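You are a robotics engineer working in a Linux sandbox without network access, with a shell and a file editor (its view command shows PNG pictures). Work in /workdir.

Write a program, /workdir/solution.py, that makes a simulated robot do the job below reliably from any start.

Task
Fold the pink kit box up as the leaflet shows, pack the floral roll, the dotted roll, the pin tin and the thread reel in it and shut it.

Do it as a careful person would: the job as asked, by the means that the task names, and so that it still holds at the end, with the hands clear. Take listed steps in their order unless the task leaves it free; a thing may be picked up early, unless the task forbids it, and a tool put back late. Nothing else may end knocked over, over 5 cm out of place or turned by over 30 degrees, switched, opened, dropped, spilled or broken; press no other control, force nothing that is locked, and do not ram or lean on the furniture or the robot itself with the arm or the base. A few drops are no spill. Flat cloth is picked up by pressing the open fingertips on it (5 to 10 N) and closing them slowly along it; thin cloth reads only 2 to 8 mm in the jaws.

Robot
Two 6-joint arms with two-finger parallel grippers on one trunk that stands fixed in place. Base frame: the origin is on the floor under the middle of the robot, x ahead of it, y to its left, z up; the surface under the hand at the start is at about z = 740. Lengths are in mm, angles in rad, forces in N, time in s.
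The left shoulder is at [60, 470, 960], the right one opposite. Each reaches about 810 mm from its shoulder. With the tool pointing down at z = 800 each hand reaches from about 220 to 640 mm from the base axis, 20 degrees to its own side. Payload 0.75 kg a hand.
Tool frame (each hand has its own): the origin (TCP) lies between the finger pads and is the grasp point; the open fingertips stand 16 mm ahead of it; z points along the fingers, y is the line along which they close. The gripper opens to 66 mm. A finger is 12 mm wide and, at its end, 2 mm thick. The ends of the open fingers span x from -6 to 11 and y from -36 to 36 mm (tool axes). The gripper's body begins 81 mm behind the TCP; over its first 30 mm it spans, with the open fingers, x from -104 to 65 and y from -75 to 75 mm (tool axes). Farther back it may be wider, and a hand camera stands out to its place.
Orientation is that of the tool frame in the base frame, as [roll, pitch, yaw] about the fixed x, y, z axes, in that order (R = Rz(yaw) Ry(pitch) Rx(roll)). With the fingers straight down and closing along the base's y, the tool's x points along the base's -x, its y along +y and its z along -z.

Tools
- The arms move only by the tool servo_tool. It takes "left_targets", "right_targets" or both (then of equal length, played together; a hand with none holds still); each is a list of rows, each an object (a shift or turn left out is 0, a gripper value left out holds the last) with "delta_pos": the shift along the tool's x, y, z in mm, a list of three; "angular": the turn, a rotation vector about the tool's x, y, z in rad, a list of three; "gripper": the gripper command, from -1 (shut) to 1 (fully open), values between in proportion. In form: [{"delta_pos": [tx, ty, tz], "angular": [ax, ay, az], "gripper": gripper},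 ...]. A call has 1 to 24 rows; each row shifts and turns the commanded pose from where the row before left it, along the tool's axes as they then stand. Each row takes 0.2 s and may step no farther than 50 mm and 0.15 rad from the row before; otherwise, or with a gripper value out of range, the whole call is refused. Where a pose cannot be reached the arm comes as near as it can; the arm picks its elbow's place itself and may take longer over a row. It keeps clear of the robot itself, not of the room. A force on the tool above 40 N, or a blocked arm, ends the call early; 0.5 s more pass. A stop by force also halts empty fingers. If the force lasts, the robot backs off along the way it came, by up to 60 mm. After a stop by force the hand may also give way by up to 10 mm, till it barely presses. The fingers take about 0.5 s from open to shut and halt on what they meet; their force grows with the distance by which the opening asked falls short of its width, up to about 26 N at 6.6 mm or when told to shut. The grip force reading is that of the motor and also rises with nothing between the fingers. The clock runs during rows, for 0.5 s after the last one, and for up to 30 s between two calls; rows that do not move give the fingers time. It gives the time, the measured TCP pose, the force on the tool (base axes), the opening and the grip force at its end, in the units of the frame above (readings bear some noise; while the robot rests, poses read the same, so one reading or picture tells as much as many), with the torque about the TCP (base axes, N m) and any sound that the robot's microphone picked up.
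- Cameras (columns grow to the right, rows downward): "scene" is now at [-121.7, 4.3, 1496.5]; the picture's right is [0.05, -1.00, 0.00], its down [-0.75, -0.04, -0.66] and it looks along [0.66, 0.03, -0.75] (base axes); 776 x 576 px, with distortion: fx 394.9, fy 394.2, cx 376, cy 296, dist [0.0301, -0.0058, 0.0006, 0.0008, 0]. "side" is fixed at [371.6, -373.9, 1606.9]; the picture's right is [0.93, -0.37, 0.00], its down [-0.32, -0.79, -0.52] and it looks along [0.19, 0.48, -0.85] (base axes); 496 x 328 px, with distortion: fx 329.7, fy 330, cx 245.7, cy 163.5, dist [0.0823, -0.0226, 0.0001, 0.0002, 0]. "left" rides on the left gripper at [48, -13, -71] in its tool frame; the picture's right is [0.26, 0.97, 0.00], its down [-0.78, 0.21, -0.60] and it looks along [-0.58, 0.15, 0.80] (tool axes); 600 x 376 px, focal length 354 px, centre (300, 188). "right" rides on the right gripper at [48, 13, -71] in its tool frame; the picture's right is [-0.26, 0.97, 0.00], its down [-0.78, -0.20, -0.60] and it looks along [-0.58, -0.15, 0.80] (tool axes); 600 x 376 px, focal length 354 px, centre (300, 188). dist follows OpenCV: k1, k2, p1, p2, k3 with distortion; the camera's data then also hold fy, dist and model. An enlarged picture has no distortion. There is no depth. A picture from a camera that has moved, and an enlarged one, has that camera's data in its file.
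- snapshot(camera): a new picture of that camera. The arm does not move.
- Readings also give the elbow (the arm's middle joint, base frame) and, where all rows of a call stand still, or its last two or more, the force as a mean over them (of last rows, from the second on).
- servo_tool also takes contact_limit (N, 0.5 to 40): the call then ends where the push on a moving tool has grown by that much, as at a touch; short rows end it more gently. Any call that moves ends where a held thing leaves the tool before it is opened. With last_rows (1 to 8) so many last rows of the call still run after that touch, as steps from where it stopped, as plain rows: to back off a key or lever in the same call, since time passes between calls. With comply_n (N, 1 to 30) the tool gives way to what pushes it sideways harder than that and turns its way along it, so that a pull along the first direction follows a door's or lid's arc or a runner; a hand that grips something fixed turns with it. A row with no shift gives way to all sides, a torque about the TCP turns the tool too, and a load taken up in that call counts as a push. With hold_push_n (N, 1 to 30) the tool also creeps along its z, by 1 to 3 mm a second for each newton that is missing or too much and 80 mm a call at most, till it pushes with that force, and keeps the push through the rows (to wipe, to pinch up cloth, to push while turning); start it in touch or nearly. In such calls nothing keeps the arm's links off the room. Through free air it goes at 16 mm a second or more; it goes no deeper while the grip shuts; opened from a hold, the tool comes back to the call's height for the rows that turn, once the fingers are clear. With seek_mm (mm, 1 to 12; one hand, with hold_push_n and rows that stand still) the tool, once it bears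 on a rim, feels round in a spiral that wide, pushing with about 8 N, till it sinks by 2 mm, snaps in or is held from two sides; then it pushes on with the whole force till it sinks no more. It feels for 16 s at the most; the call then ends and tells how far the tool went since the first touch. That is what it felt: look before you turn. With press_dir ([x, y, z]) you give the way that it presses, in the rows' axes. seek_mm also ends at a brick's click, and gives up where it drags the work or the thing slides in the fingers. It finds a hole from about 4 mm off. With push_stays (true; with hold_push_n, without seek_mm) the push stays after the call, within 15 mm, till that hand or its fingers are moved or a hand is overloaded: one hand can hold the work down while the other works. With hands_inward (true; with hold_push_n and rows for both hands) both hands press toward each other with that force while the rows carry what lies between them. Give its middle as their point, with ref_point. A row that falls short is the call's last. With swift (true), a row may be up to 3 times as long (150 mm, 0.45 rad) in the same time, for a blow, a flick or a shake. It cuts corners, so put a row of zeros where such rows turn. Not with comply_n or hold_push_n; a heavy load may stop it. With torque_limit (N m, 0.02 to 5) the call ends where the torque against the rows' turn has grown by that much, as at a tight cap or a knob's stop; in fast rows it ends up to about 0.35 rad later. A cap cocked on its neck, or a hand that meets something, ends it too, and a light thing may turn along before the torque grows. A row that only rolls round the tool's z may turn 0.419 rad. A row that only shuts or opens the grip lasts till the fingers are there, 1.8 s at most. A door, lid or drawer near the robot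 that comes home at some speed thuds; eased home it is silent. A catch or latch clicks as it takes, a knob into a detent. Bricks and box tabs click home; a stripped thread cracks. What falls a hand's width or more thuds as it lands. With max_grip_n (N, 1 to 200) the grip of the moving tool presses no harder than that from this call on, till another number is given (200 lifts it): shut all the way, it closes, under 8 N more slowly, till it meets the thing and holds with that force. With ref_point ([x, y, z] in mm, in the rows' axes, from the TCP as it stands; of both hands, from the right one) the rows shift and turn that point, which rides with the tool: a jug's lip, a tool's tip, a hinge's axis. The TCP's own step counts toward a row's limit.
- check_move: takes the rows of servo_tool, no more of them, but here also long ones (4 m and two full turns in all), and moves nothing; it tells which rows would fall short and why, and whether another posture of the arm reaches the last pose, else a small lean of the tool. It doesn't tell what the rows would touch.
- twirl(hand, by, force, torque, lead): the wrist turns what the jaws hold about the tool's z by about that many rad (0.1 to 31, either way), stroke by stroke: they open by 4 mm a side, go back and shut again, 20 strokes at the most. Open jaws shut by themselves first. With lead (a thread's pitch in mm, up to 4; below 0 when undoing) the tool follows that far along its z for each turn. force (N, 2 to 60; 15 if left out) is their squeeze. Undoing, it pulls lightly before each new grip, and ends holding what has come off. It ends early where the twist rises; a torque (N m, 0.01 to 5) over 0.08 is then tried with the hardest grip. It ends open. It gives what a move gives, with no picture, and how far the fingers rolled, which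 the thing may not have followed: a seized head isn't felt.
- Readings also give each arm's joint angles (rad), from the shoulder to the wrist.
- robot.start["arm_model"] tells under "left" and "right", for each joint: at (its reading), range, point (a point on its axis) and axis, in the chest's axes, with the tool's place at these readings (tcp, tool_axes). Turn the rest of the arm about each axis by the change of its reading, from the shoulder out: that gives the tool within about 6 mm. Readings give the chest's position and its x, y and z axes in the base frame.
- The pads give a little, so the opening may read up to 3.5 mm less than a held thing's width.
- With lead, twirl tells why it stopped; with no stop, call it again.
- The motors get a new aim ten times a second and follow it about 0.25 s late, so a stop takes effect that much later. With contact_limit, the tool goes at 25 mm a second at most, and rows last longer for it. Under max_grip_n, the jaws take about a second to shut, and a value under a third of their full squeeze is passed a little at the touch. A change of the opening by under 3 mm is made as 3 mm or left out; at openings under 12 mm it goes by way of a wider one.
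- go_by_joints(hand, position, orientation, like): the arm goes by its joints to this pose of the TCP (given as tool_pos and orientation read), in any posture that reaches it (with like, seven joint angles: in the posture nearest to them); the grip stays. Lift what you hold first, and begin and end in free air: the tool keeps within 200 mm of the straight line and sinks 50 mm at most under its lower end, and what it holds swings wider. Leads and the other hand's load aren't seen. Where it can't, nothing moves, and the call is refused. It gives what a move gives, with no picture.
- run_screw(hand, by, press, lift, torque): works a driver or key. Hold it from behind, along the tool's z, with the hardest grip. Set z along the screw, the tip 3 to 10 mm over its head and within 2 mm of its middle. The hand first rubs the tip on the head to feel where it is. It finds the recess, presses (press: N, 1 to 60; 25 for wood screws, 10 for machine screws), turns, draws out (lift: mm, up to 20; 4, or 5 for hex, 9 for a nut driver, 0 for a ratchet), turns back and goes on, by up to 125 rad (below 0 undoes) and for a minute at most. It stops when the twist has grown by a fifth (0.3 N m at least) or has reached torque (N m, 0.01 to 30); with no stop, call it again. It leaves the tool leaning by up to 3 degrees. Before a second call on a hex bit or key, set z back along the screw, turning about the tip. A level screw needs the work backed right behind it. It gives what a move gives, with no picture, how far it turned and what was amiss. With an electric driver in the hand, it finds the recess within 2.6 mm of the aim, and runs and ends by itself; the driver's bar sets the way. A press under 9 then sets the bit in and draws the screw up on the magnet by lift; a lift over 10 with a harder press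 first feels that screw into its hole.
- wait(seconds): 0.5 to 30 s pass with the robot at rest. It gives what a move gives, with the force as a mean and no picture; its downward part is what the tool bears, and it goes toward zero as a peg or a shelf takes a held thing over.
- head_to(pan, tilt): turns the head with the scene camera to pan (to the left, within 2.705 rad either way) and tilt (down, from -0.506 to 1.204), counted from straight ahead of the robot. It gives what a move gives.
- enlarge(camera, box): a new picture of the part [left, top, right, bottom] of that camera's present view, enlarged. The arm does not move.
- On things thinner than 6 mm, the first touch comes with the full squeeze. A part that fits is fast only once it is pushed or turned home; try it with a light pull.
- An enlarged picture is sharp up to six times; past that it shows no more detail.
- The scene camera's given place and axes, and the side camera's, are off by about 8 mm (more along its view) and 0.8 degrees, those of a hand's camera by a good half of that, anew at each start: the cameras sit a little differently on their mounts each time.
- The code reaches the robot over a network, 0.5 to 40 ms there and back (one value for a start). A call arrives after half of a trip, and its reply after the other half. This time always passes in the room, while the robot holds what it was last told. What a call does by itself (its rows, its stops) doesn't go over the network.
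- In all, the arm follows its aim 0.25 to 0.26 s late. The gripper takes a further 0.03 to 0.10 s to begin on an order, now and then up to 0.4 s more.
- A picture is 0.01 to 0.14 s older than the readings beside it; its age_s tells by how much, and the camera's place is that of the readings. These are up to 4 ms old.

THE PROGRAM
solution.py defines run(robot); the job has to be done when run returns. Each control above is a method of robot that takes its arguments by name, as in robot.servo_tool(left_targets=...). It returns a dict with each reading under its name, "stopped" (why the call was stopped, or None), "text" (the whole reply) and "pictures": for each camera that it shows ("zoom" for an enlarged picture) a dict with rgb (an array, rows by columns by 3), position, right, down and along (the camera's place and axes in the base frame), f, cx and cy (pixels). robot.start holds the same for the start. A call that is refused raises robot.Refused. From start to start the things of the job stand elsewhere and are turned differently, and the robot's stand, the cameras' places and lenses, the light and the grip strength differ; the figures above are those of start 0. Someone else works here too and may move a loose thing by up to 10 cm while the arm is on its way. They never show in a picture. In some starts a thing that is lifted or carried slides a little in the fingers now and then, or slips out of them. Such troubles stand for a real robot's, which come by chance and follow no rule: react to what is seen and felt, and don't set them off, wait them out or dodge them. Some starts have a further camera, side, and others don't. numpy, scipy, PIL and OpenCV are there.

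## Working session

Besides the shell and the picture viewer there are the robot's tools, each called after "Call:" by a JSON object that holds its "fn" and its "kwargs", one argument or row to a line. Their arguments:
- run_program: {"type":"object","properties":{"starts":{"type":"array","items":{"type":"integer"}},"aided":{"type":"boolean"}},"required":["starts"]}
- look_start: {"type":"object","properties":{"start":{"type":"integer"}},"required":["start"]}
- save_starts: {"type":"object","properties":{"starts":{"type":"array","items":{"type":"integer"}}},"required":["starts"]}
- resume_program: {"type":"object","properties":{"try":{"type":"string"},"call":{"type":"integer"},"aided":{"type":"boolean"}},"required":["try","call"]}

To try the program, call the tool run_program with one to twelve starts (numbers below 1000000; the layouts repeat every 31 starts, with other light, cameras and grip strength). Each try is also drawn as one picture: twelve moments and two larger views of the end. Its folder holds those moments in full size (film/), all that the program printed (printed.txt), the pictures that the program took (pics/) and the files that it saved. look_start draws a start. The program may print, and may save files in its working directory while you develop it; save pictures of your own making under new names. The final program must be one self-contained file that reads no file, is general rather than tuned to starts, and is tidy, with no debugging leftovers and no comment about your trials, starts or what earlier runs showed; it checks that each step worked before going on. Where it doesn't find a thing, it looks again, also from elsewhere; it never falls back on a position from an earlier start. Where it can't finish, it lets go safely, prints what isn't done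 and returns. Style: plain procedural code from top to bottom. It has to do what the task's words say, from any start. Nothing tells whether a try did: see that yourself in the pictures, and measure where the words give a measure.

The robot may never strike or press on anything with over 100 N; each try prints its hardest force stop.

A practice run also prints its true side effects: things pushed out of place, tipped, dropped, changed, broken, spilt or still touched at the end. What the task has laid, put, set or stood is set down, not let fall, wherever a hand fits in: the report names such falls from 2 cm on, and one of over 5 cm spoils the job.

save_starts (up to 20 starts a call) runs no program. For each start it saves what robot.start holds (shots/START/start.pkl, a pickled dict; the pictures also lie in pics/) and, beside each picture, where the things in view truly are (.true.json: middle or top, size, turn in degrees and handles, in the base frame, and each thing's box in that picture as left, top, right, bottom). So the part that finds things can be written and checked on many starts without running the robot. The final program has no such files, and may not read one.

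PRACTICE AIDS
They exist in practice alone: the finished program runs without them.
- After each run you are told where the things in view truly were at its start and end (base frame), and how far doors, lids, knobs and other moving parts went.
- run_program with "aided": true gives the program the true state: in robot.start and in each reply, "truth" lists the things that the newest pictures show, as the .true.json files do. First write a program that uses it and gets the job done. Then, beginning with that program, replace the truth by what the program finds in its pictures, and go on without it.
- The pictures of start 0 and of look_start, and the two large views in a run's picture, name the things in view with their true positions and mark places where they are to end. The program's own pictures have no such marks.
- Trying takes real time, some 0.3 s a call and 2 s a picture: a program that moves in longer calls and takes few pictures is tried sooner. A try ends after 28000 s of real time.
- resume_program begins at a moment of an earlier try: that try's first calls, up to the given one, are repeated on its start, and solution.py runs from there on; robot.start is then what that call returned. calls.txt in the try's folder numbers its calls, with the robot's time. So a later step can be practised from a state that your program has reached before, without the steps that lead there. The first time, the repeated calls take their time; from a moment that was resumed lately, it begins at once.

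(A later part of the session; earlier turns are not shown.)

Call:
{"fn": "run_program", "kwargs": {
  "starts": [193,195,196,197,198,199,200,201,202,203,204,205],
  "aided": true
}}

```text
start 193: the program ran to its end; ended at 1127 s after 590 calls; force stops 0; side effects: none; picture: runs/082_start193/film.png
truly, at the start (base frame, mm): pink kit box middle [537.0, 309.0, 741.0], turned -23.0 degrees; floral roll middle [563.0, 17.0, 754.0], turned 86.0 degrees; pink kit box inside top [538.0, 310.0, 743.0], turned -23.0 degrees; dotted roll middle [606.0, -72.0, 754.0], turned -69.0 degrees; pin tin middle [454.0, -50.0, 750.0], turned -114.0 degrees; thread reel middle [446.0, 28.0, 757.0], turned -173.0 degrees; pink kit box left front ear middle [383.0, 264.0, 741.0], turned to -0.0 degrees (shut 90.0, open 0.0); pink kit box left side middle [423.0, 358.0, 741.0], turned to 0.0 degrees (shut 90.0, open 0.0); pink kit box front wall middle [498.0, 217.0, 741.0], turned to -0.0 degrees (shut 90.0, open 0.0); pink kit box wall top middle [488.0, 194.0, 741.0], turned to -0.0 degrees (shut 90.0, open 0.0); pink kit box inner wall middle [478.0, 170.0, 741.0], turned to 0.0 degrees (shut 90.0, open 0.0); pink kit box left back ear middle [462.0, 448.0, 741.0], turned to 0.0 degrees (shut 90.0, open 0.0); pink kit box back wall middle [576.0, 400.0, 741.0], turned to -0.0 degrees (shut 90.0, open 0.0); pink kit box right front ear middle [611.0, 166.0, 741.0], turned to -0.0 degrees (shut 90.0, open 0.0); pink kit box right side middle [651.0, 259.0, 741.0], turned to 0.0 degrees (shut 90.0, open 0.0); pink kit box left lid wing middle [510.0, 534.0, 741.0], turned to 0.0 degrees (shut 90.0, open 0.0)
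truly, at the end (base frame, mm): pink kit box middle [395.0, 56.0, 742.0], turned -1.0 degrees; floral roll middle [452.0, 60.0, 757.0], turned -1.0 degrees; pink kit box inside top [395.0, 58.0, 743.0], turned -1.0 degrees; dotted roll middle [335.0, 63.0, 757.0], turned -1.0 degrees; pin tin middle [390.0, 42.0, 753.0], turned 1.0 degrees; thread reel middle [398.0, 99.0, 760.0], turned -83.0 degrees; pink kit box left back ear middle [320.0, 131.0, 764.0], turned to 89.4 degrees (shut 90.0, open 0.0); pink kit box wall top middle [393.0, -18.0, 786.0], turned to 94.9 degrees (shut 90.0, open 0.0); pink kit box left front ear middle [320.0, -16.0, 764.0], turned to 89.6 degrees (shut 90.0, open 0.0); pink kit box back wall middle [397.0, 134.0, 764.0], turned to 87.4 degrees (shut 90.0, open 0.0); pink kit box front wall middle [393.0, -21.0, 764.0], turned to 89.4 degrees (shut 90.0, open 0.0); pink kit box inner wall middle [393.0, -14.0, 764.0], turned to 84.2 degrees (shut 90.0, open 0.0); pink kit box lid flap middle [393.0, -9.0, 762.0], turned to 84.4 degrees (shut 90.0, open 0.0); pink kit box right front ear middle [465.0, -19.0, 763.0], turned to 89.6 degrees (shut 90.0, open 0.0); pink kit box right back ear middle [472.0, 128.0, 763.0], turned to 89.5 degrees (shut 90.0, open 0.0); pink kit box left lid wing middle [301.0, 63.0, 766.0], turned to 99.9 degrees (shut 90.0, open 0.0)
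truly, parts that move: pink kit box left front ear turns from 90 (shut) to 0 (open) degrees: -0 at the start, -7.2 to 143.8 on the way, 89.6 at the end; pink kit box left side turns from 90 (shut) to 0 (open) degrees: 0 at the start, 0 to 137.4 on the way, 89.8 at the end; pink kit box front wall turns from 90 (shut) to 0 (open) degrees: -0 at the start, -0.1 to 90.6 on the way, 89.4 at the end; pink kit box wall top turns from 90 (shut) to 0 (open) degrees: -0 at the start, -0 to 95 on the way, 94.9 at the end; pink kit box inner wall turns from 90 (shut) to 0 (open) degrees: 0 at the start, 0 to 111.7 on the way, 84.2 at the end; pink kit box left back ear turns from 90 (shut) to 0 (open) degrees: 0 at the start, -7.1 to 158 on the way, 89.4 at the end; pink kit box back wall turns from 90 (shut) to 0 (open) degrees: -0 at the start, -0.7 to 90.6 on the way, 87.4 at the end; pink kit box right front ear turns from 90 (shut) to 0 (open) degrees: -0 at the start, -11.9 to 146 on the way, 89.6 at the end
The box is folded, packed and shut.

start 195: the program ran to its end; ended at 598 s after 304 calls; force stops 0; side effects: kit box left side is still touched; picture: runs/082_start195/film.png
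truly, at the start (base frame, mm): pink kit box middle [508.0, 176.0, 741.0], turned 8.0 degrees; floral roll middle [560.0, -101.0, 754.0], turned -148.0 degrees; pink kit box inside top [508.0, 178.0, 743.0], turned 8.0 degrees; dotted roll middle [489.0, -249.0, 754.0], turned 28.0 degrees; pin tin middle [390.0, -250.0, 750.0], turned -112.0 degrees; thread reel middle [392.0, -118.0, 757.0], turned 177.0 degrees; pink kit box left side middle [385.0, 158.0, 741.0], turned to 0.0 degrees (shut 90.0, open 0.0); pink kit box left front ear middle [400.0, 58.0, 741.0], turned to -0.0 degrees (shut 90.0, open 0.0); pink kit box left back ear middle [371.0, 256.0, 741.0], turned to 0.0 degrees (shut 90.0, open 0.0); pink kit box front wall middle [522.0, 78.0, 741.0], turned to -0.0 degrees (shut 90.0, open 0.0); pink kit box wall top middle [526.0, 53.0, 741.0], turned to -0.0 degrees (shut 90.0, open 0.0); pink kit box inner wall middle [530.0, 27.0, 741.0], turned to 0.0 degrees (shut 90.0, open 0.0); pink kit box back wall middle [494.0, 275.0, 741.0], turned to -0.0 degrees (shut 90.0, open 0.0); pink kit box left lid wing middle [367.0, 354.0, 741.0], turned to 0.0 degrees (shut 90.0, open 0.0); pink kit box lid middle [480.0, 368.0, 741.0], turned to 0.0 degrees (shut 90.0, open 0.0); pink kit box right side middle [631.0, 194.0, 741.0], turned to 0.0 degrees (shut 90.0, open 0.0)
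truly, at the end (base frame, mm): pink kit box middle [278.0, 265.0, 742.0], turned 0.0 degrees; floral roll middle [566.0, -196.0, 754.0], turned -180.0 degrees; pink kit box inside top [278.0, 266.0, 743.0], turned 0.0 degrees; dotted roll middle [489.0, -249.0, 754.0], turned 28.0 degrees; pin tin middle [390.0, -250.0, 750.0], turned -112.0 degrees; thread reel middle [306.0, -156.0, 757.0], turned -151.0 degrees; pink kit box right front ear middle [402.0, 163.0, 746.0], turned to 0.3 degrees (shut 90.0, open 0.0); pink kit box right side middle [402.0, 265.0, 746.0], turned to 12.0 degrees (shut 90.0, open 0.0); pink kit box front wall middle [278.0, 165.0, 742.0], turned to 0.1 degrees (shut 90.0, open 0.0); pink kit box wall top middle [278.0, 139.0, 742.0], turned to -0.0 degrees (shut 90.0, open 0.0); pink kit box inner wall middle [278.0, 114.0, 742.0], turned to -0.0 degrees (shut 90.0, open 0.0); pink kit box right back ear middle [402.0, 363.0, 746.0], turned to 0.4 degrees (shut 90.0, open 0.0); pink kit box back wall middle [278.0, 364.0, 742.0], turned to -0.0 degrees (shut 90.0, open 0.0); pink kit box left front ear middle [176.0, 163.0, 764.0], turned to 0.1 degrees (shut 90.0, open 0.0); pink kit box left side middle [176.0, 264.0, 764.0], turned to 88.3 degrees (shut 90.0, open 0.0); pink kit box left back ear middle [177.0, 363.0, 764.0], turned to 1.4 degrees (shut 90.0, open 0.0)
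truly, parts that move: pink kit box left side turns from 90 (shut) to 0 (open) degrees: 0 at the start, 0 to 138 on the way, 88.3 at the end; pink kit box left front ear turns from 90 (shut) to 0 (open) degrees: -0 at the start, -7.5 to 0.1 on the way, 0.1 at the end; pink kit box left back ear turns from 90 (shut) to 0 (open) degrees: 0 at the start, -7.4 to 1.4 on the way, 1.4 at the end; pink kit box front wall turns from 90 (shut) to 0 (open) degrees: -0 at the start, -0 to 0.3 on the way, 0.1 at the end; pink kit box wall top turns from 90 (shut) to 0 (open) degrees: -0 at the start, -0 to -0 on the way, -0 at the end; pink kit box inner wall turns from 90 (shut) to 0 (open) degrees: 0 at the start, 0 to 0 on the way, -0 at the end; pink kit box back wall turns from 90 (shut) to 0 (open) degrees: -0 at the start, -0.3 to 1.3 on the way, -0 at the end; pink kit box left lid wing turns from 90 (shut) to 0 (open) degrees: 0 at the start, 0 to 0 on the way, 0 at the end
Gave up, as the right side would not stay up. Not done: raising the sides, turning the ears in, folding the front wall, folding the lid's wings and flap, packing the things, shutting the lid.

start 196: the program ran to its end; ended at 1110 s after 600 calls; force stops 0; side effects: none; picture: runs/082_start196/film.png
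truly, at the start (base frame, mm): pink kit box middle [435.0, 302.0, 741.0], turned -14.0 degrees; floral roll middle [483.0, 47.0, 754.0], turned -84.0 degrees; pink kit box inside top [435.0, 304.0, 743.0], turned -14.0 degrees; dotted roll middle [530.0, -42.0, 754.0], turned -56.0 degrees; pin tin middle [329.0, -100.0, 750.0], turned -71.0 degrees; thread reel middle [360.0, -1.0, 757.0], turned -174.0 degrees; pink kit box back wall middle [459.0, 399.0, 741.0], turned to -0.0 degrees (shut 90.0, open 0.0); pink kit box left side middle [315.0, 332.0, 741.0], turned to 0.0 degrees (shut 90.0, open 0.0); pink kit box left back ear middle [339.0, 428.0, 741.0], turned to 0.0 degrees (shut 90.0, open 0.0); pink kit box lid middle [482.0, 490.0, 741.0], turned to 0.0 degrees (shut 90.0, open 0.0); pink kit box front wall middle [411.0, 206.0, 741.0], turned to -0.0 degrees (shut 90.0, open 0.0); pink kit box left lid wing middle [372.0, 520.0, 741.0], turned to 0.0 degrees (shut 90.0, open 0.0); pink kit box left front ear middle [290.0, 234.0, 741.0], turned to -0.0 degrees (shut 90.0, open 0.0); pink kit box wall top middle [405.0, 181.0, 741.0], turned to -0.0 degrees (shut 90.0, open 0.0); pink kit box right back ear middle [579.0, 368.0, 741.0], turned to 0.0 degrees (shut 90.0, open 0.0); pink kit box right side middle [556.0, 272.0, 741.0], turned to 0.0 degrees (shut 90.0, open 0.0)
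truly, at the end (base frame, mm): pink kit box middle [381.0, 58.0, 741.0], turned -1.0 degrees; floral roll middle [438.0, 65.0, 757.0], turned -1.0 degrees; pink kit box inside top [381.0, 59.0, 743.0], turned -1.0 degrees; dotted roll middle [323.0, 64.0, 757.0], turned -1.0 degrees; pin tin middle [379.0, 41.0, 753.0], turned 0.0 degrees; thread reel middle [382.0, 103.0, 760.0], turned -86.0 degrees; pink kit box left back ear middle [306.0, 132.0, 764.0], turned to 89.4 degrees (shut 90.0, open 0.0); pink kit box wall top middle [379.0, -16.0, 786.0], turned to 93.0 degrees (shut 90.0, open 0.0); pink kit box left front ear middle [306.0, -15.0, 764.0], turned to 89.6 degrees (shut 90.0, open 0.0); pink kit box back wall middle [382.0, 135.0, 764.0], turned to 87.4 degrees (shut 90.0, open 0.0); pink kit box front wall middle [379.0, -19.0, 764.0], turned to 89.4 degrees (shut 90.0, open 0.0); pink kit box inner wall middle [380.0, -12.0, 764.0], turned to 86.2 degrees (shut 90.0, open 0.0); pink kit box lid flap middle [380.0, -8.0, 762.0], turned to 84.3 degrees (shut 90.0, open 0.0); pink kit box right front ear middle [452.0, -17.0, 763.0], turned to 89.6 degrees (shut 90.0, open 0.0); pink kit box right back ear middle [457.0, 130.0, 763.0], turned to 89.5 degrees (shut 90.0, open 0.0); pink kit box lid middle [381.0, 65.0, 783.0], turned to 95.2 degrees (shut 90.0, open 0.0)
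truly, parts that move: pink kit box back wall turns from 90 (shut) to 0 (open) degrees: -0 at the start, -0.6 to 90.6 on the way, 87.4 at the end; pink kit box left side turns from 90 (shut) to 0 (open) degrees: 0 at the start, 0 to 137.4 on the way, 89.8 at the end; pink kit box left back ear turns from 90 (shut) to 0 (open) degrees: 0 at the start, -7.2 to 151.9 on the way, 89.4 at the end; pink kit box lid turns from 90 (shut) to 0 (open) degrees: 0 at the start, -0.1 to 95.2 on the way, 95.2 at the end; pink kit box front wall turns from 90 (shut) to 0 (open) degrees: -0 at the start, -0.1 to 92.4 on the way, 89.4 at the end; pink kit box left lid wing turns from 90 (shut) to 0 (open) degrees: 0 at the start, 0 to 170.2 on the way, 101.2 at the end; pink kit box left front ear turns from 90 (shut) to 0 (open) degrees: -0 at the start, -7.2 to 150 on the way, 89.6 at the end; pink kit box wall top turns from 90 (shut) to 0 (open) degrees: -0 at the start, -0 to 94.4 on the way, 93 at the end
The box is folded, packed and shut.

start 197: the program ran to its end; ended at 1068 s after 579 calls; force stops 0; side effects: none; picture: runs/082_start197/film.png
truly, at the start (base frame, mm): pink kit box middle [376.0, 364.0, 741.0], turned -57.0 degrees; floral roll middle [481.0, 45.0, 754.0], turned 134.0 degrees; pink kit box inside top [377.0, 365.0, 743.0], turned -57.0 degrees; dotted roll middle [496.0, -62.0, 754.0], turned -81.0 degrees; pin tin middle [331.0, -64.0, 750.0], turned -93.0 degrees; thread reel middle [384.0, 36.0, 757.0], turned 166.0 degrees; pink kit box back wall middle [459.0, 418.0, 741.0], turned to -0.0 degrees (shut 90.0, open 0.0); pink kit box left back ear middle [392.0, 522.0, 741.0], turned to 0.0 degrees (shut 90.0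, open 0.0); pink kit box left side middle [309.0, 469.0, 741.0], turned to 0.0 degrees (shut 90.0, open 0.0); pink kit box right front ear middle [357.0, 205.0, 741.0], turned to -0.0 degrees (shut 90.0, open 0.0); pink kit box lid middle [539.0, 469.0, 741.0], turned to 0.0 degrees (shut 90.0, open 0.0); pink kit box front wall middle [292.0, 311.0, 741.0], turned to -0.0 degrees (shut 90.0, open 0.0); pink kit box left lid wing middle [480.0, 566.0, 741.0], turned to 0.0 degrees (shut 90.0, open 0.0); pink kit box right back ear middle [526.0, 313.0, 741.0], turned to 0.0 degrees (shut 90.0, open 0.0); pink kit box right side middle [443.0, 260.0, 741.0], turned to 0.0 degrees (shut 90.0, open 0.0); pink kit box left front ear middle [223.0, 414.0, 741.0], turned to -0.0 degrees (shut 90.0, open 0.0)
truly, at the end (base frame, mm): pink kit box middle [391.0, 60.0, 741.0], turned 1.0 degrees; floral roll middle [446.0, 59.0, 757.0], turned 0.0 degrees; pink kit box inside top [391.0, 62.0, 743.0], turned 1.0 degrees; dotted roll middle [331.0, 63.0, 757.0], turned 1.0 degrees; pin tin middle [388.0, 45.0, 753.0], turned 1.0 degrees; thread reel middle [388.0, 108.0, 760.0], turned -95.0 degrees; pink kit box left back ear middle [313.0, 132.0, 764.0], turned to 89.8 degrees (shut 90.0, open 0.0); pink kit box back wall middle [389.0, 138.0, 764.0], turned to 87.6 degrees (shut 90.0, open 0.0); pink kit box left front ear middle [319.0, -15.0, 764.0], turned to 89.6 degrees (shut 90.0, open 0.0); pink kit box wall top middle [392.0, -13.0, 786.0], turned to 93.4 degrees (shut 90.0, open 0.0); pink kit box front wall middle [392.0, -16.0, 764.0], turned to 89.4 degrees (shut 90.0, open 0.0); pink kit box inner wall middle [392.0, -9.0, 764.0], turned to 85.7 degrees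 (shut 90.0, open 0.0); pink kit box lid flap middle [392.0, -5.0, 762.0], turned to 84.6 degrees (shut 90.0, open 0.0); pink kit box right back ear middle [465.0, 134.0, 763.0], turned to 92.9 degrees (shut 90.0, open 0.0); pink kit box right front ear middle [465.0, -11.0, 763.0], turned to 89.6 degrees (shut 90.0, open 0.0); pink kit box lid middle [391.0, 67.0, 783.0], turned to 95.0 degrees (shut 90.0, open 0.0)
truly, parts that move: pink kit box back wall turns from 90 (shut) to 0 (open) degrees: -0 at the start, -0.9 to 90.7 on the way, 87.6 at the end; pink kit box left back ear turns from 90 (shut) to 0 (open) degrees: 0 at the start, -1.1 to 157.1 on the way, 89.8 at the end; pink kit box left side turns from 90 (shut) to 0 (open) degrees: 0 at the start, 0 to 133.4 on the way, 89.6 at the end; pink kit box right front ear turns from 90 (shut) to 0 (open) degrees: -0 at the start, -16.1 to 146.6 on the way, 89.6 at the end; pink kit box lid turns from 90 (shut) to 0 (open) degrees: 0 at the start, -0.1 to 95 on the way, 95 at the end; pink kit box front wall turns from 90 (shut) to 0 (open) degrees: -0 at the start, -0.1 to 90.6 on the way, 89.4 at the end; pink kit box left lid wing turns from 90 (shut) to 0 (open) degrees: 0 at the start, 0 to 172 on the way, 102.4 at the end; pink kit box right back ear turns from 90 (shut) to 0 (open) degrees: 0 at the start, -16 to 170.1 on the way, 92.9 at the end
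The box is folded, packed and shut.

start 198: the program ran to its end; ended at 1055 s after 583 calls; force stops 0; side effects: none; picture: runs/082_start198/film.png
truly, at the start (base frame, mm): pink kit box middle [446.0, 244.0, 741.0], turned 41.0 degrees; floral roll middle [453.0, -50.0, 754.0], turned -172.0 degrees; pink kit box inside top [445.0, 245.0, 743.0], turned 41.0 degrees; dotted roll middle [500.0, -196.0, 754.0], turned -12.0 degrees; pin tin middle [316.0, -161.0, 750.0], turned -93.0 degrees; thread reel middle [369.0, -98.0, 757.0], turned -139.0 degrees; pink kit box left side middle [352.0, 163.0, 741.0], turned to 0.0 degrees (shut 90.0, open 0.0); pink kit box left back ear middle [288.0, 238.0, 741.0], turned to 0.0 degrees (shut 90.0, open 0.0); pink kit box left front ear middle [419.0, 86.0, 741.0], turned to -0.0 degrees (shut 90.0, open 0.0); pink kit box back wall middle [381.0, 319.0, 741.0], turned to -0.0 degrees (shut 90.0, open 0.0); pink kit box left lid wing middle [232.0, 318.0, 741.0], turned to 0.0 degrees (shut 90.0, open 0.0); pink kit box front wall middle [511.0, 169.0, 741.0], turned to -0.0 degrees (shut 90.0, open 0.0); pink kit box wall top middle [528.0, 149.0, 741.0], turned to -0.0 degrees (shut 90.0, open 0.0); pink kit box inner wall middle [545.0, 130.0, 741.0], turned to 0.0 degrees (shut 90.0, open 0.0); pink kit box lid middle [320.0, 390.0, 741.0], turned to 0.0 degrees (shut 90.0, open 0.0); pink kit box right side middle [540.0, 325.0, 741.0], turned to 0.0 degrees (shut 90.0, open 0.0)
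truly, at the end (base frame, mm): pink kit box middle [391.0, 65.0, 741.0], turned 1.0 degrees; floral roll middle [448.0, 74.0, 757.0], turned -179.0 degrees; pink kit box inside top [391.0, 67.0, 743.0], turned 1.0 degrees; dotted roll middle [336.0, 64.0, 757.0], turned 1.0 degrees; pin tin middle [393.0, 47.0, 753.0], turned 1.0 degrees; thread reel middle [390.0, 108.0, 760.0], turned -109.0 degrees; pink kit box left back ear middle [314.0, 137.0, 764.0], turned to 89.4 degrees (shut 90.0, open 0.0); pink kit box back wall middle [390.0, 143.0, 764.0], turned to 87.4 degrees (shut 90.0, open 0.0); pink kit box left front ear middle [319.0, -10.0, 764.0], turned to 89.6 degrees (shut 90.0, open 0.0); pink kit box wall top middle [392.0, -8.0, 786.0], turned to 94.9 degrees (shut 90.0, open 0.0); pink kit box front wall middle [392.0, -12.0, 764.0], turned to 89.4 degrees (shut 90.0, open 0.0); pink kit box inner wall middle [392.0, -5.0, 764.0], turned to 84.2 degrees (shut 90.0, open 0.0); pink kit box lid flap middle [392.0, 0.0, 762.0], turned to 84.3 degrees (shut 90.0, open 0.0); pink kit box right back ear middle [465.0, 140.0, 763.0], turned to 89.5 degrees (shut 90.0, open 0.0); pink kit box right front ear middle [465.0, -7.0, 763.0], turned to 89.6 degrees (shut 90.0, open 0.0); pink kit box lid middle [391.0, 72.0, 783.0], turned to 95.2 degrees (shut 90.0, open 0.0)
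truly, parts that move: pink kit box left side turns from 90 (shut) to 0 (open) degrees: 0 at the start, 0 to 138.1 on the way, 89.8 at the end; pink kit box left back ear turns from 90 (shut) to 0 (open) degrees: 0 at the start, -7.6 to 153 on the way, 89.4 at the end; pink kit box left front ear turns from 90 (shut) to 0 (open) degrees: -0 at the start, -7.7 to 147.3 on the way, 89.6 at the end; pink kit box back wall turns from 90 (shut) to 0 (open) degrees: -0 at the start, -0.1 to 90.6 on the way, 87.4 at the end; pink kit box left lid wing turns from 90 (shut) to 0 (open) degrees: 0 at the start, 0 to 169.3 on the way, 100.3 at the end; pink kit box front wall turns from 90 (shut) to 0 (open) degrees: -0 at the start, -0.1 to 90.7 on the way, 89.4 at the end; pink kit box wall top turns from 90 (shut) to 0 (open) degrees: -0 at the start, -0 to 94.9 on the way, 94.9 at the end; pink kit box inner wall turns from 90 (shut) to 0 (open) degrees: 0 at the start, 0 to 111.7 on the way, 84.2 at the end
The box is folded, packed and shut.

start 199: the program ran to its end; ended at 1107 s after 592 calls; force stops 0; side effects: none; picture: runs/082_start199/film.png
truly, at the start (base frame, mm): pink kit box middle [369.0, 364.0, 741.0], turned 26.0 degrees; floral roll middle [374.0, 53.0, 754.0], turned -21.0 degrees; pink kit box inside top [368.0, 366.0, 743.0], turned 26.0 degrees; dotted roll middle [494.0, -84.0, 754.0], turned 122.0 degrees; pin tin middle [319.0, -97.0, 750.0], turned -84.0 degrees; thread reel middle [296.0, 2.0, 757.0], turned -148.0 degrees; pink kit box right side middle [481.0, 418.0, 741.0], turned to 0.0 degrees (shut 90.0, open 0.0); pink kit box front wall middle [412.0, 275.0, 741.0], turned to -0.0 degrees (shut 90.0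, open 0.0); pink kit box wall top middle [423.0, 252.0, 741.0], turned to -0.0 degrees (shut 90.0, open 0.0); pink kit box left front ear middle [301.0, 219.0, 741.0], turned to -0.0 degrees (shut 90.0, open 0.0); pink kit box right front ear middle [525.0, 326.0, 741.0], turned to -0.0 degrees (shut 90.0, open 0.0); pink kit box back wall middle [326.0, 454.0, 741.0], turned to -0.0 degrees (shut 90.0, open 0.0); pink kit box inner wall middle [434.0, 229.0, 741.0], turned to 0.0 degrees (shut 90.0, open 0.0); pink kit box right back ear middle [438.0, 507.0, 741.0], turned to 0.0 degrees (shut 90.0, open 0.0); pink kit box left side middle [257.0, 311.0, 741.0], turned to 0.0 degrees (shut 90.0, open 0.0); pink kit box left back ear middle [215.0, 400.0, 741.0], turned to 0.0 degrees (shut 90.0, open 0.0)
truly, at the end (base frame, mm): pink kit box middle [379.0, 56.0, 742.0], turned 1.0 degrees; floral roll middle [437.0, 63.0, 757.0], turned 1.0 degrees; pink kit box inside top [379.0, 58.0, 743.0], turned 1.0 degrees; dotted roll middle [319.0, 55.0, 757.0], turned -178.0 degrees; pin tin middle [379.0, 37.0, 753.0], turned -178.0 degrees; thread reel middle [378.0, 98.0, 760.0], turned -147.0 degrees; pink kit box wall top middle [381.0, -18.0, 786.0], turned to 94.9 degrees (shut 90.0, open 0.0); pink kit box left back ear middle [301.0, 127.0, 764.0], turned to 89.8 degrees (shut 90.0, open 0.0); pink kit box left front ear middle [308.0, -19.0, 764.0], turned to 89.6 degrees (shut 90.0, open 0.0); pink kit box back wall middle [377.0, 133.0, 764.0], turned to 87.5 degrees (shut 90.0, open 0.0); pink kit box front wall middle [381.0, -21.0, 764.0], turned to 89.4 degrees (shut 90.0, open 0.0); pink kit box inner wall middle [380.0, -14.0, 764.0], turned to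 84.2 degrees (shut 90.0, open 0.0); pink kit box lid flap middle [380.0, -9.0, 762.0], turned to 84.4 degrees (shut 90.0, open 0.0); pink kit box right back ear middle [452.0, 131.0, 763.0], turned to 90.2 degrees (shut 90.0, open 0.0); pink kit box right front ear middle [453.0, -16.0, 763.0], turned to 89.6 degrees (shut 90.0, open 0.0); pink kit box lid middle [379.0, 63.0, 783.0], turned to 95.2 degrees (shut 90.0, open 0.0)
truly, parts that move: pink kit box right side turns from 90 (shut) to 0 (open) degrees: 0 at the start, 0 to 140.8 on the way, 91.5 at the end; pink kit box front wall turns from 90 (shut) to 0 (open) degrees: -0 at the start, -0.1 to 90.7 on the way, 89.4 at the end; pink kit box wall top turns from 90 (shut) to 0 (open) degrees: -0 at the start, -0 to 95 on the way, 94.9 at the end; pink kit box left front ear turns from 90 (shut) to 0 (open) degrees: -0 at the start, -1.7 to 155.8 on the way, 89.6 at the end; pink kit box right front ear turns from 90 (shut) to 0 (open) degrees: -0 at the start, -13.3 to 158.7 on the way, 89.6 at the end; pink kit box back wall turns from 90 (shut) to 0 (open) degrees: -0 at the start, -0.7 to 90.8 on the way, 87.5 at the end; pink kit box inner wall turns from 90 (shut) to 0 (open) degrees: 0 at the start, 0 to 111.4 on the way, 84.2 at the end; pink kit box right back ear turns from 90 (shut) to 0 (open) degrees: 0 at the start, -13.3 to 163.2 on the way, 90.2 at the end
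The box is folded, packed and shut.

start 200: the program ran to its end; ended at 1040 s after 577 calls; force stops 0; side effects: none; picture: runs/082_start200/film.png
truly, at the start (base frame, mm): pink kit box middle [453.0, 217.0, 741.0], turned 26.0 degrees; floral roll middle [466.0, -114.0, 754.0], turned -122.0 degrees; pink kit box inside top [453.0, 219.0, 743.0], turned 26.0 degrees; dotted roll middle [519.0, -252.0, 754.0], turned -66.0 degrees; pin tin middle [310.0, -195.0, 750.0], turned -103.0 degrees; thread reel middle [372.0, -101.0, 757.0], turned 172.0 degrees; pink kit box left side middle [341.0, 164.0, 741.0], turned to 0.0 degrees (shut 90.0, open 0.0); pink kit box left front ear middle [386.0, 72.0, 741.0], turned to -0.0 degrees (shut 90.0, open 0.0); pink kit box front wall middle [496.0, 128.0, 741.0], turned to -0.0 degrees (shut 90.0, open 0.0); pink kit box wall top middle [508.0, 104.0, 741.0], turned to -0.0 degrees (shut 90.0, open 0.0); pink kit box left back ear middle [299.0, 253.0, 741.0], turned to 0.0 degrees (shut 90.0, open 0.0); pink kit box inner wall middle [519.0, 82.0, 741.0], turned to 0.0 degrees (shut 90.0, open 0.0); pink kit box back wall middle [410.0, 307.0, 741.0], turned to -0.0 degrees (shut 90.0, open 0.0); pink kit box right side middle [565.0, 271.0, 741.0], turned to 0.0 degrees (shut 90.0, open 0.0); pink kit box right front ear middle [609.0, 179.0, 741.0], turned to -0.0 degrees (shut 90.0, open 0.0); pink kit box left lid wing middle [266.0, 345.0, 741.0], turned to 0.0 degrees (shut 90.0, open 0.0)
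truly, at the end (base frame, mm): pink kit box middle [386.0, 63.0, 741.0], turned 0.0 degrees; floral roll middle [444.0, 70.0, 757.0], turned 1.0 degrees; pink kit box inside top [386.0, 64.0, 743.0], turned 0.0 degrees; dotted roll middle [327.0, 65.0, 757.0], turned 1.0 degrees; pin tin middle [387.0, 44.0, 753.0], turned 0.0 degrees; thread reel middle [386.0, 106.0, 760.0], turned -157.0 degrees; pink kit box left back ear middle [309.0, 136.0, 764.0], turned to 89.4 degrees (shut 90.0, open 0.0); pink kit box back wall middle [386.0, 140.0, 764.0], turned to 87.4 degrees (shut 90.0, open 0.0); pink kit box wall top middle [386.0, -11.0, 786.0], turned to 94.9 degrees (shut 90.0, open 0.0); pink kit box left front ear middle [313.0, -11.0, 764.0], turned to 89.6 degrees (shut 90.0, open 0.0); pink kit box front wall middle [386.0, -14.0, 764.0], turned to 89.4 degrees (shut 90.0, open 0.0); pink kit box inner wall middle [386.0, -7.0, 764.0], turned to 84.2 degrees (shut 90.0, open 0.0); pink kit box lid flap middle [386.0, -2.0, 762.0], turned to 84.4 degrees (shut 90.0, open 0.0); pink kit box right back ear middle [461.0, 136.0, 763.0], turned to 89.5 degrees (shut 90.0, open 0.0); pink kit box right front ear middle [458.0, -10.0, 763.0], turned to 89.6 degrees (shut 90.0, open 0.0); pink kit box lid middle [386.0, 70.0, 783.0], turned to 95.2 degrees (shut 90.0, open 0.0)
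truly, parts that move: pink kit box left side turns from 90 (shut) to 0 (open) degrees: 0 at the start, 0 to 139.7 on the way, 89.8 at the end; pink kit box left front ear turns from 90 (shut) to 0 (open) degrees: -0 at the start, -11 to 148.8 on the way, 89.6 at the end; pink kit box front wall turns from 90 (shut) to 0 (open) degrees: -0 at the start, -0.1 to 90.9 on the way, 89.4 at the end; pink kit box wall top turns from 90 (shut) to 0 (open) degrees: -0 at the start, -0 to 94.9 on the way, 94.9 at the end; pink kit box left back ear turns from 90 (shut) to 0 (open) degrees: 0 at the start, -11 to 150.7 on the way, 89.4 at the end; pink kit box inner wall turns from 90 (shut) to 0 (open) degrees: 0 at the start, -0.1 to 112.9 on the way, 84.2 at the end; pink kit box back wall turns from 90 (shut) to 0 (open) degrees: -0 at the start, -0.8 to 90.6 on the way, 87.4 at the end; pink kit box right side turns from 90 (shut) to 0 (open) degrees: 0 at the start, 0 to 138.6 on the way, 91.5 at the end
The box is folded, packed and shut.

start 201: the program ran to its end; ended at 1231 s after 691 calls; force stops 0; side effects: none; picture: runs/082_start201/film.png
truly, at the start (base frame, mm): pink kit box middle [334.0, 178.0, 741.0], turned 23.0 degrees; floral roll middle [436.0, -90.0, 754.0], turned 105.0 degrees; pink kit box inside top [334.0, 180.0, 743.0], turned 23.0 degrees; dotted roll middle [411.0, -193.0, 754.0], turned -160.0 degrees; pin tin middle [274.0, -190.0, 750.0], turned -102.0 degrees; thread reel middle [286.0, -54.0, 757.0], turned -148.0 degrees; pink kit box front wall middle [373.0, 87.0, 741.0], turned to -0.0 degrees (shut 90.0, open 0.0); pink kit box wall top middle [383.0, 63.0, 741.0], turned to -0.0 degrees (shut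 90.0, open 0.0); pink kit box left side middle [220.0, 130.0, 741.0], turned to 0.0 degrees (shut 90.0, open 0.0); pink kit box back wall middle [296.0, 270.0, 741.0], turned to -0.0 degrees (shut 90.0, open 0.0); pink kit box inner wall middle [393.0, 39.0, 741.0], turned to 0.0 degrees (shut 90.0, open 0.0); pink kit box left front ear middle [259.0, 36.0, 741.0], turned to -0.0 degrees (shut 90.0, open 0.0); pink kit box right side middle [449.0, 226.0, 741.0], turned to 0.0 degrees (shut 90.0, open 0.0); pink kit box right front ear middle [488.0, 132.0, 741.0], turned to -0.0 degrees (shut 90.0, open 0.0); pink kit box left back ear middle [182.0, 221.0, 741.0], turned to 0.0 degrees (shut 90.0, open 0.0); pink kit box right back ear middle [410.0, 317.0, 741.0], turned to 0.0 degrees (shut 90.0, open 0.0)
truly, at the end (base frame, mm): pink kit box middle [391.0, 57.0, 742.0], turned 0.0 degrees; floral roll middle [448.0, 64.0, 757.0], turned 180.0 degrees; pink kit box inside top [391.0, 58.0, 743.0], turned 0.0 degrees; dotted roll middle [333.0, 61.0, 757.0], turned 180.0 degrees; pin tin middle [391.0, 41.0, 753.0], turned 0.0 degrees; thread reel middle [394.0, 102.0, 760.0], turned -2.0 degrees; pink kit box left back ear middle [316.0, 131.0, 764.0], turned to 89.4 degrees (shut 90.0, open 0.0); pink kit box wall top middle [391.0, -17.0, 786.0], turned to 94.9 degrees (shut 90.0, open 0.0); pink kit box left front ear middle [318.0, -16.0, 764.0], turned to 89.6 degrees (shut 90.0, open 0.0); pink kit box back wall middle [392.0, 134.0, 764.0], turned to 87.4 degrees (shut 90.0, open 0.0); pink kit box front wall middle [391.0, -20.0, 764.0], turned to 89.4 degrees (shut 90.0, open 0.0); pink kit box inner wall middle [391.0, -13.0, 764.0], turned to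 84.2 degrees (shut 90.0, open 0.0); pink kit box lid flap middle [391.0, -8.0, 762.0], turned to 84.4 degrees (shut 90.0, open 0.0); pink kit box right back ear middle [467.0, 130.0, 763.0], turned to 89.4 degrees (shut 90.0, open 0.0); pink kit box right front ear middle [463.0, -17.0, 763.0], turned to 89.6 degrees (shut 90.0, open 0.0); pink kit box lid middle [391.0, 64.0, 783.0], turned to 95.2 degrees (shut 90.0, open 0.0)
truly, parts that move: pink kit box front wall turns from 90 (shut) to 0 (open) degrees: -0 at the start, -0.1 to 90.6 on the way, 89.4 at the end; pink kit box wall top turns from 90 (shut) to 0 (open) degrees: -0 at the start, -0 to 95 on the way, 94.9 at the end; pink kit box left side turns from 90 (shut) to 0 (open) degrees: 0 at the start, 0 to 139.2 on the way, 89.8 at the end; pink kit box back wall turns from 90 (shut) to 0 (open) degrees: -0 at the start, -0.2 to 90.6 on the way, 87.4 at the end; pink kit box inner wall turns from 90 (shut) to 0 (open) degrees: 0 at the start, 0 to 111.8 on the way, 84.2 at the end; pink kit box left front ear turns from 90 (shut) to 0 (open) degrees: -0 at the start, -10.1 to 147.8 on the way, 89.6 at the end; pink kit box right side turns from 90 (shut) to 0 (open) degrees: 0 at the start, 0 to 138.8 on the way, 91.3 at the end; pink kit box right front ear turns from 90 (shut) to 0 (open) degrees: -0 at the start, -9.1 to 147.9 on the way, 89.6 at the end
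The box is folded, packed and shut.

start 202: the program ran to its end; ended at 1089 s after 598 calls; force stops 0; side effects: none; picture: runs/082_start202/film.png
truly, at the start (base frame, mm): pink kit box middle [422.0, 283.0, 741.0], turned 45.0 degrees; floral roll middle [492.0, 46.0, 754.0], turned 80.0 degrees; pink kit box inside top [421.0, 284.0, 743.0], turned 45.0 degrees; dotted roll middle [443.0, -94.0, 754.0], turned 2.0 degrees; pin tin middle [296.0, -82.0, 750.0], turned -90.0 degrees; thread reel middle [335.0, -6.0, 757.0], turned 179.0 degrees; pink kit box right back ear middle [439.0, 441.0, 741.0], turned to 0.0 degrees (shut 90.0, open 0.0); pink kit box back wall middle [351.0, 353.0, 741.0], turned to -0.0 degrees (shut 90.0, open 0.0); pink kit box right side middle [509.0, 371.0, 741.0], turned to 0.0 degrees (shut 90.0, open 0.0); pink kit box right lid wing middle [363.0, 502.0, 741.0], turned to 0.0 degrees (shut 90.0, open 0.0); pink kit box lid middle [285.0, 419.0, 741.0], turned to 0.0 degrees (shut 90.0, open 0.0); pink kit box right front ear middle [581.0, 299.0, 741.0], turned to -0.0 degrees (shut 90.0, open 0.0); pink kit box front wall middle [492.0, 213.0, 741.0], turned to -0.0 degrees (shut 90.0, open 0.0); pink kit box left back ear middle [265.0, 265.0, 741.0], turned to 0.0 degrees (shut 90.0, open 0.0); pink kit box left side middle [334.0, 195.0, 741.0], turned to 0.0 degrees (shut 90.0, open 0.0); pink kit box wall top middle [511.0, 195.0, 741.0], turned to -0.0 degrees (shut 90.0, open 0.0)
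truly, at the end (base frame, mm): pink kit box middle [384.0, 49.0, 741.0], turned 1.0 degrees; floral roll middle [443.0, 56.0, 757.0], turned 1.0 degrees; pink kit box inside top [384.0, 50.0, 743.0], turned 1.0 degrees; dotted roll middle [324.0, 49.0, 757.0], turned 2.0 degrees; pin tin middle [382.0, 34.0, 753.0], turned 2.0 degrees; thread reel middle [384.0, 92.0, 760.0], turned -151.0 degrees; pink kit box left front ear middle [312.0, -26.0, 764.0], turned to 89.6 degrees (shut 90.0, open 0.0); pink kit box wall top middle [385.0, -25.0, 786.0], turned to 94.9 degrees (shut 90.0, open 0.0); pink kit box front wall middle [385.0, -28.0, 764.0], turned to 89.4 degrees (shut 90.0, open 0.0); pink kit box left back ear middle [306.0, 121.0, 764.0], turned to 89.4 degrees (shut 90.0, open 0.0); pink kit box inner wall middle [385.0, -21.0, 764.0], turned to 84.2 degrees (shut 90.0, open 0.0); pink kit box back wall middle [382.0, 126.0, 764.0], turned to 87.4 degrees (shut 90.0, open 0.0); pink kit box lid flap middle [385.0, -17.0, 762.0], turned to 84.4 degrees (shut 90.0, open 0.0); pink kit box right front ear middle [458.0, -24.0, 763.0], turned to 89.6 degrees (shut 90.0, open 0.0); pink kit box right back ear middle [458.0, 123.0, 763.0], turned to 89.4 degrees (shut 90.0, open 0.0); pink kit box left side middle [282.0, 47.0, 764.0], turned to 89.8 degrees (shut 90.0, open 0.0)
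truly, parts that move: pink kit box right back ear turns from 90 (shut) to 0 (open) degrees: 0 at the start, -9.7 to 146.4 on the way, 89.4 at the end; pink kit box back wall turns from 90 (shut) to 0 (open) degrees: -0 at the start, -0.2 to 90.6 on the way, 87.4 at the end; pink kit box right side turns from 90 (shut) to 0 (open) degrees: 0 at the start, 0 to 139.1 on the way, 91.3 at the end; pink kit box right lid wing turns from 90 (shut) to 0 (open) degrees: 0 at the start, 0 to 169.6 on the way, 101 at the end; pink kit box lid turns from 90 (shut) to 0 (open) degrees: 0 at the start, -0.1 to 95.2 on the way, 95.2 at the end; pink kit box right front ear turns from 90 (shut) to 0 (open) degrees: -0 at the start, -9.7 to 143.2 on the way, 89.6 at the end; pink kit box front wall turns from 90 (shut) to 0 (open) degrees: -0 at the start, -0.1 to 90.6 on the way, 89.4 at the end; pink kit box left back ear turns from 90 (shut) to 0 (open) degrees: 0 at the start, -7.2 to 150.6 on the way, 89.4 at the end
The box is folded, packed and shut.

start 203: the program ran to its end; ended at 1162 s after 621 calls; force stops 0; side effects: none; picture: runs/082_start203/film.png
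truly, at the start (base frame, mm): pink kit box middle [340.0, 295.0, 741.0], turned -19.0 degrees; floral roll middle [448.0, 28.0, 754.0], turned -97.0 degrees; pink kit box inside top [340.0, 297.0, 743.0], turned -19.0 degrees; dotted roll middle [428.0, -77.0, 754.0], turned 6.0 degrees; pin tin middle [329.0, -104.0, 750.0], turned -64.0 degrees; thread reel middle [261.0, -6.0, 757.0], turned -179.0 degrees; pink kit box lid middle [402.0, 478.0, 741.0], turned to 0.0 degrees (shut 90.0, open 0.0); pink kit box back wall middle [372.0, 389.0, 741.0], turned to -0.0 degrees (shut 90.0, open 0.0); pink kit box right lid wing middle [511.0, 444.0, 741.0], turned to 0.0 degrees (shut 90.0, open 0.0); pink kit box right back ear middle [489.0, 349.0, 741.0], turned to 0.0 degrees (shut 90.0, open 0.0); pink kit box lid flap middle [431.0, 563.0, 741.0], turned to 0.0 degrees (shut 90.0, open 0.0); pink kit box left lid wing middle [295.0, 518.0, 741.0], turned to 0.0 degrees (shut 90.0, open 0.0); pink kit box left back ear middle [254.0, 428.0, 741.0], turned to 0.0 degrees (shut 90.0, open 0.0); pink kit box right side middle [457.0, 255.0, 741.0], turned to 0.0 degrees (shut 90.0, open 0.0); pink kit box left side middle [222.0, 335.0, 741.0], turned to 0.0 degrees (shut 90.0, open 0.0); pink kit box front wall middle [308.0, 201.0, 741.0], turned to -0.0 degrees (shut 90.0, open 0.0)
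truly, at the end (base frame, mm): pink kit box middle [382.0, 54.0, 741.0], turned 0.0 degrees; floral roll middle [439.0, 60.0, 757.0], turned 0.0 degrees; pink kit box inside top [382.0, 55.0, 743.0], turned 0.0 degrees; dotted roll middle [323.0, 56.0, 757.0], turned 1.0 degrees; pin tin middle [380.0, 37.0, 753.0], turned 1.0 degrees; thread reel middle [385.0, 94.0, 760.0], turned -58.0 degrees; pink kit box wall top middle [382.0, -20.0, 786.0], turned to 94.9 degrees (shut 90.0, open 0.0); pink kit box left front ear middle [309.0, -20.0, 764.0], turned to 89.6 degrees (shut 90.0, open 0.0); pink kit box left back ear middle [305.0, 127.0, 764.0], turned to 89.4 degrees (shut 90.0, open 0.0); pink kit box back wall middle [381.0, 131.0, 764.0], turned to 87.4 degrees (shut 90.0, open 0.0); pink kit box front wall middle [382.0, -23.0, 764.0], turned to 89.4 degrees (shut 90.0, open 0.0); pink kit box inner wall middle [382.0, -16.0, 764.0], turned to 84.2 degrees (shut 90.0, open 0.0); pink kit box lid flap middle [382.0, -11.0, 762.0], turned to 84.4 degrees (shut 90.0, open 0.0); pink kit box right back ear middle [457.0, 128.0, 763.0], turned to 89.6 degrees (shut 90.0, open 0.0); pink kit box lid middle [382.0, 61.0, 783.0], turned to 95.2 degrees (shut 90.0, open 0.0); pink kit box left lid wing middle [288.0, 58.0, 766.0], turned to 100.5 degrees (shut 90.0, open 0.0)
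truly, parts that move: pink kit box lid turns from 90 (shut) to 0 (open) degrees: 0 at the start, 0 to 95.2 on the way, 95.2 at the end; pink kit box back wall turns from 90 (shut) to 0 (open) degrees: -0 at the start, -0.6 to 90.6 on the way, 87.4 at the end; pink kit box right lid wing turns from 90 (shut) to 0 (open) degrees: 0 at the start, 0 to 162.2 on the way, 96.8 at the end; pink kit box right back ear turns from 90 (shut) to 0 (open) degrees: 0 at the start, -14.7 to 154.2 on the way, 89.6 at the end; pink kit box lid flap turns from 90 (shut) to 0 (open) degrees: 0 at the start, 0 to 112.8 on the way, 84.4 at the end; pink kit box left lid wing turns from 90 (shut) to 0 (open) degrees: 0 at the start, 0 to 169.1 on the way, 100.5 at the end; pink kit box left back ear turns from 90 (shut) to 0 (open) degrees: 0 at the start, -9.8 to 155.3 on the way, 89.4 at the end; pink kit box right side turns from 90 (shut) to 0 (open) degrees: 0 at the start, 0 to 141.5 on the way, 91.4 at the end
The box is folded, packed and shut.

start 204: the program ran to its end; ended at 1034 s after 571 calls; force stops 0; side effects: none; picture: runs/082_start204/film.png
truly, at the start (base frame, mm): pink kit box middle [384.0, 213.0, 741.0], turned 9.0 degrees; floral roll middle [419.0, -18.0, 754.0], turned -70.0 degrees; pink kit box inside top [383.0, 214.0, 743.0], turned 9.0 degrees; dotted roll middle [469.0, -129.0, 754.0], turned -56.0 degrees; pin tin middle [337.0, -97.0, 750.0], turned -97.0 degrees; thread reel middle [272.0, -6.0, 757.0], turned -178.0 degrees; pink kit box front wall middle [398.0, 115.0, 741.0], turned to -0.0 degrees (shut 90.0, open 0.0); pink kit box wall top middle [402.0, 89.0, 741.0], turned to -0.0 degrees (shut 90.0, open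 0.0); pink kit box left side middle [261.0, 194.0, 741.0], turned to 0.0 degrees (shut 90.0, open 0.0); pink kit box back wall middle [369.0, 311.0, 741.0], turned to -0.0 degrees (shut 90.0, open 0.0); pink kit box inner wall middle [406.0, 64.0, 741.0], turned to 0.0 degrees (shut 90.0, open 0.0); pink kit box left front ear middle [276.0, 94.0, 741.0], turned to -0.0 degrees (shut 90.0, open 0.0); pink kit box right side middle [506.0, 231.0, 741.0], turned to 0.0 degrees (shut 90.0, open 0.0); pink kit box left back ear middle [246.0, 292.0, 741.0], turned to 0.0 degrees (shut 90.0, open 0.0); pink kit box right front ear middle [521.0, 131.0, 741.0], turned to -0.0 degrees (shut 90.0, open 0.0); pink kit box right back ear middle [491.0, 329.0, 741.0], turned to 0.0 degrees (shut 90.0, open 0.0)
truly, at the end (base frame, mm): pink kit box middle [385.0, 59.0, 741.0], turned 0.0 degrees; floral roll middle [443.0, 67.0, 757.0], turned 0.0 degrees; pink kit box inside top [385.0, 60.0, 743.0], turned 0.0 degrees; dotted roll middle [326.0, 61.0, 757.0], turned -1.0 degrees; pin tin middle [384.0, 43.0, 753.0], turned -1.0 degrees; thread reel middle [386.0, 103.0, 760.0], turned -177.0 degrees; pink kit box left back ear middle [309.0, 133.0, 764.0], turned to 89.4 degrees (shut 90.0, open 0.0); pink kit box back wall middle [386.0, 136.0, 764.0], turned to 87.4 degrees (shut 90.0, open 0.0); pink kit box wall top middle [385.0, -15.0, 786.0], turned to 94.2 degrees (shut 90.0, open 0.0); pink kit box left front ear middle [312.0, -14.0, 764.0], turned to 89.6 degrees (shut 90.0, open 0.0); pink kit box front wall middle [385.0, -18.0, 764.0], turned to 89.4 degrees (shut 90.0, open 0.0); pink kit box inner wall middle [385.0, -11.0, 764.0], turned to 84.9 degrees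 (shut 90.0, open 0.0); pink kit box lid flap middle [385.0, -6.0, 764.0], turned to 85.3 degrees (shut 90.0, open 0.0); pink kit box right back ear middle [461.0, 132.0, 763.0], turned to 89.4 degrees (shut 90.0, open 0.0); pink kit box right front ear middle [457.0, -15.0, 763.0], turned to 89.6 degrees (shut 90.0, open 0.0); pink kit box lid middle [385.0, 66.0, 784.0], turned to 94.3 degrees (shut 90.0, open 0.0)
truly, parts that move: pink kit box front wall turns from 90 (shut) to 0 (open) degrees: -0 at the start, -0.1 to 90.7 on the way, 89.4 at the end; pink kit box wall top turns from 90 (shut) to 0 (open) degrees: -0 at the start, -0 to 94.8 on the way, 94.2 at the end; pink kit box left side turns from 90 (shut) to 0 (open) degrees: 0 at the start, 0 to 137.9 on the way, 89.8 at the end; pink kit box back wall turns from 90 (shut) to 0 (open) degrees: -0 at the start, -0.7 to 90.6 on the way, 87.4 at the end; pink kit box inner wall turns from 90 (shut) to 0 (open) degrees: 0 at the start, 0 to 111.6 on the way, 84.9 at the end; pink kit box left front ear turns from 90 (shut) to 0 (open) degrees: -0 at the start, -7.2 to 145.5 on the way, 89.6 at the end; pink kit box right side turns from 90 (shut) to 0 (open) degrees: 0 at the start, 0 to 139.8 on the way, 91.4 at the end; pink kit box left back ear turns from 90 (shut) to 0 (open) degrees: 0 at the start, -7.2 to 151.6 on the way, 89.4 at the end
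The box is folded, packed and shut.

start 205: the program ran to its end; ended at 1126 s after 613 calls; force stops 0; side effects: none; picture: runs/082_start205/film.png
truly, at the start (base frame, mm): pink kit box middle [421.0, 248.0, 741.0], turned 176.0 degrees; floral roll middle [430.0, -85.0, 754.0], turned -90.0 degrees; pink kit box inside top [421.0, 247.0, 743.0], turned 176.0 degrees; dotted roll middle [406.0, -200.0, 754.0], turned -73.0 degrees; pin tin middle [293.0, -168.0, 750.0], turned -84.0 degrees; thread reel middle [273.0, -78.0, 757.0], turned 157.0 degrees; pink kit box lid flap middle [403.0, -34.0, 741.0], turned to 0.0 degrees (shut 90.0, open 0.0); pink kit box back wall middle [415.0, 149.0, 741.0], turned to -0.0 degrees (shut 90.0, open 0.0); pink kit box right side middle [297.0, 256.0, 741.0], turned to 0.0 degrees (shut 90.0, open 0.0); pink kit box right back ear middle [291.0, 158.0, 741.0], turned to 0.0 degrees (shut 90.0, open 0.0); pink kit box front wall middle [428.0, 347.0, 741.0], turned to -0.0 degrees (shut 90.0, open 0.0); pink kit box left side middle [545.0, 240.0, 741.0], turned to 0.0 degrees (shut 90.0, open 0.0); pink kit box wall top middle [430.0, 373.0, 741.0], turned to -0.0 degrees (shut 90.0, open 0.0); pink kit box left back ear middle [539.0, 142.0, 741.0], turned to 0.0 degrees (shut 90.0, open 0.0); pink kit box lid middle [409.0, 55.0, 741.0], turned to 0.0 degrees (shut 90.0, open 0.0); pink kit box right front ear middle [304.0, 358.0, 741.0], turned to -0.0 degrees (shut 90.0, open 0.0)
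truly, at the end (base frame, mm): pink kit box middle [418.0, 80.0, 741.0], turned 5.0 degrees; floral roll middle [485.0, 71.0, 757.0], turned -172.0 degrees; pink kit box inside top [418.0, 82.0, 743.0], turned 5.0 degrees; dotted roll middle [361.0, 58.0, 757.0], turned 3.0 degrees; pin tin middle [418.0, 66.0, 753.0], turned -177.0 degrees; thread reel middle [288.0, -236.0, 757.0], turned 127.0 degrees; pink kit box lid flap middle [393.0, 353.0, 757.0], turned to 58.2 degrees (shut 90.0, open 0.0); pink kit box left lid wing middle [306.0, 267.0, 758.0], turned to 98.0 degrees (shut 90.0, open 0.0); pink kit box lid middle [400.0, 273.0, 741.0], turned to -0.0 degrees (shut 90.0, open 0.0); pink kit box right lid wing middle [493.0, 284.0, 758.0], turned to 103.2 degrees (shut 90.0, open 0.0); pink kit box back wall middle [409.0, 179.0, 741.0], turned to 0.0 degrees (shut 90.0, open 0.0); pink kit box left back ear middle [335.0, 146.0, 764.0], turned to 90.1 degrees (shut 90.0, open 0.0); pink kit box right back ear middle [487.0, 159.0, 763.0], turned to 91.9 degrees (shut 90.0, open 0.0); pink kit box left front ear middle [352.0, 0.0, 764.0], turned to 89.6 degrees (shut 90.0, open 0.0); pink kit box wall top middle [425.0, 7.0, 787.0], turned to 90.2 degrees (shut 90.0, open 0.0); pink kit box front wall middle [425.0, 4.0, 764.0], turned to 89.3 degrees (shut 90.0, open 0.0)
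truly, parts that move: pink kit box lid flap turns from 90 (shut) to 0 (open) degrees: 0 at the start, 0 to 112 on the way, 58.2 at the end; pink kit box back wall turns from 90 (shut) to 0 (open) degrees: -0 at the start, -0.5 to 0.1 on the way, 0 at the end; pink kit box right side turns from 90 (shut) to 0 (open) degrees: 0 at the start, 0 to 137.9 on the way, 91.5 at the end; pink kit box right back ear turns from 90 (shut) to 0 (open) degrees: 0 at the start, -7.1 to 155.5 on the way, 91.9 at the end; pink kit box front wall turns from 90 (shut) to 0 (open) degrees: -0 at the start, -0.1 to 91.3 on the way, 89.3 at the end; pink kit box left side turns from 90 (shut) to 0 (open) degrees: 0 at the start, 0 to 138 on the way, 89.2 at the end; pink kit box wall top turns from 90 (shut) to 0 (open) degrees: -0 at the start, -0 to 90.3 on the way, 90.2 at the end; pink kit box left back ear turns from 90 (shut) to 0 (open) degrees: 0 at the start, -7.4 to 152.6 on the way, 90.1 at the end
Gave up, as the thread reel could not be put in the box. Not done: packing the things, shutting the lid.
```

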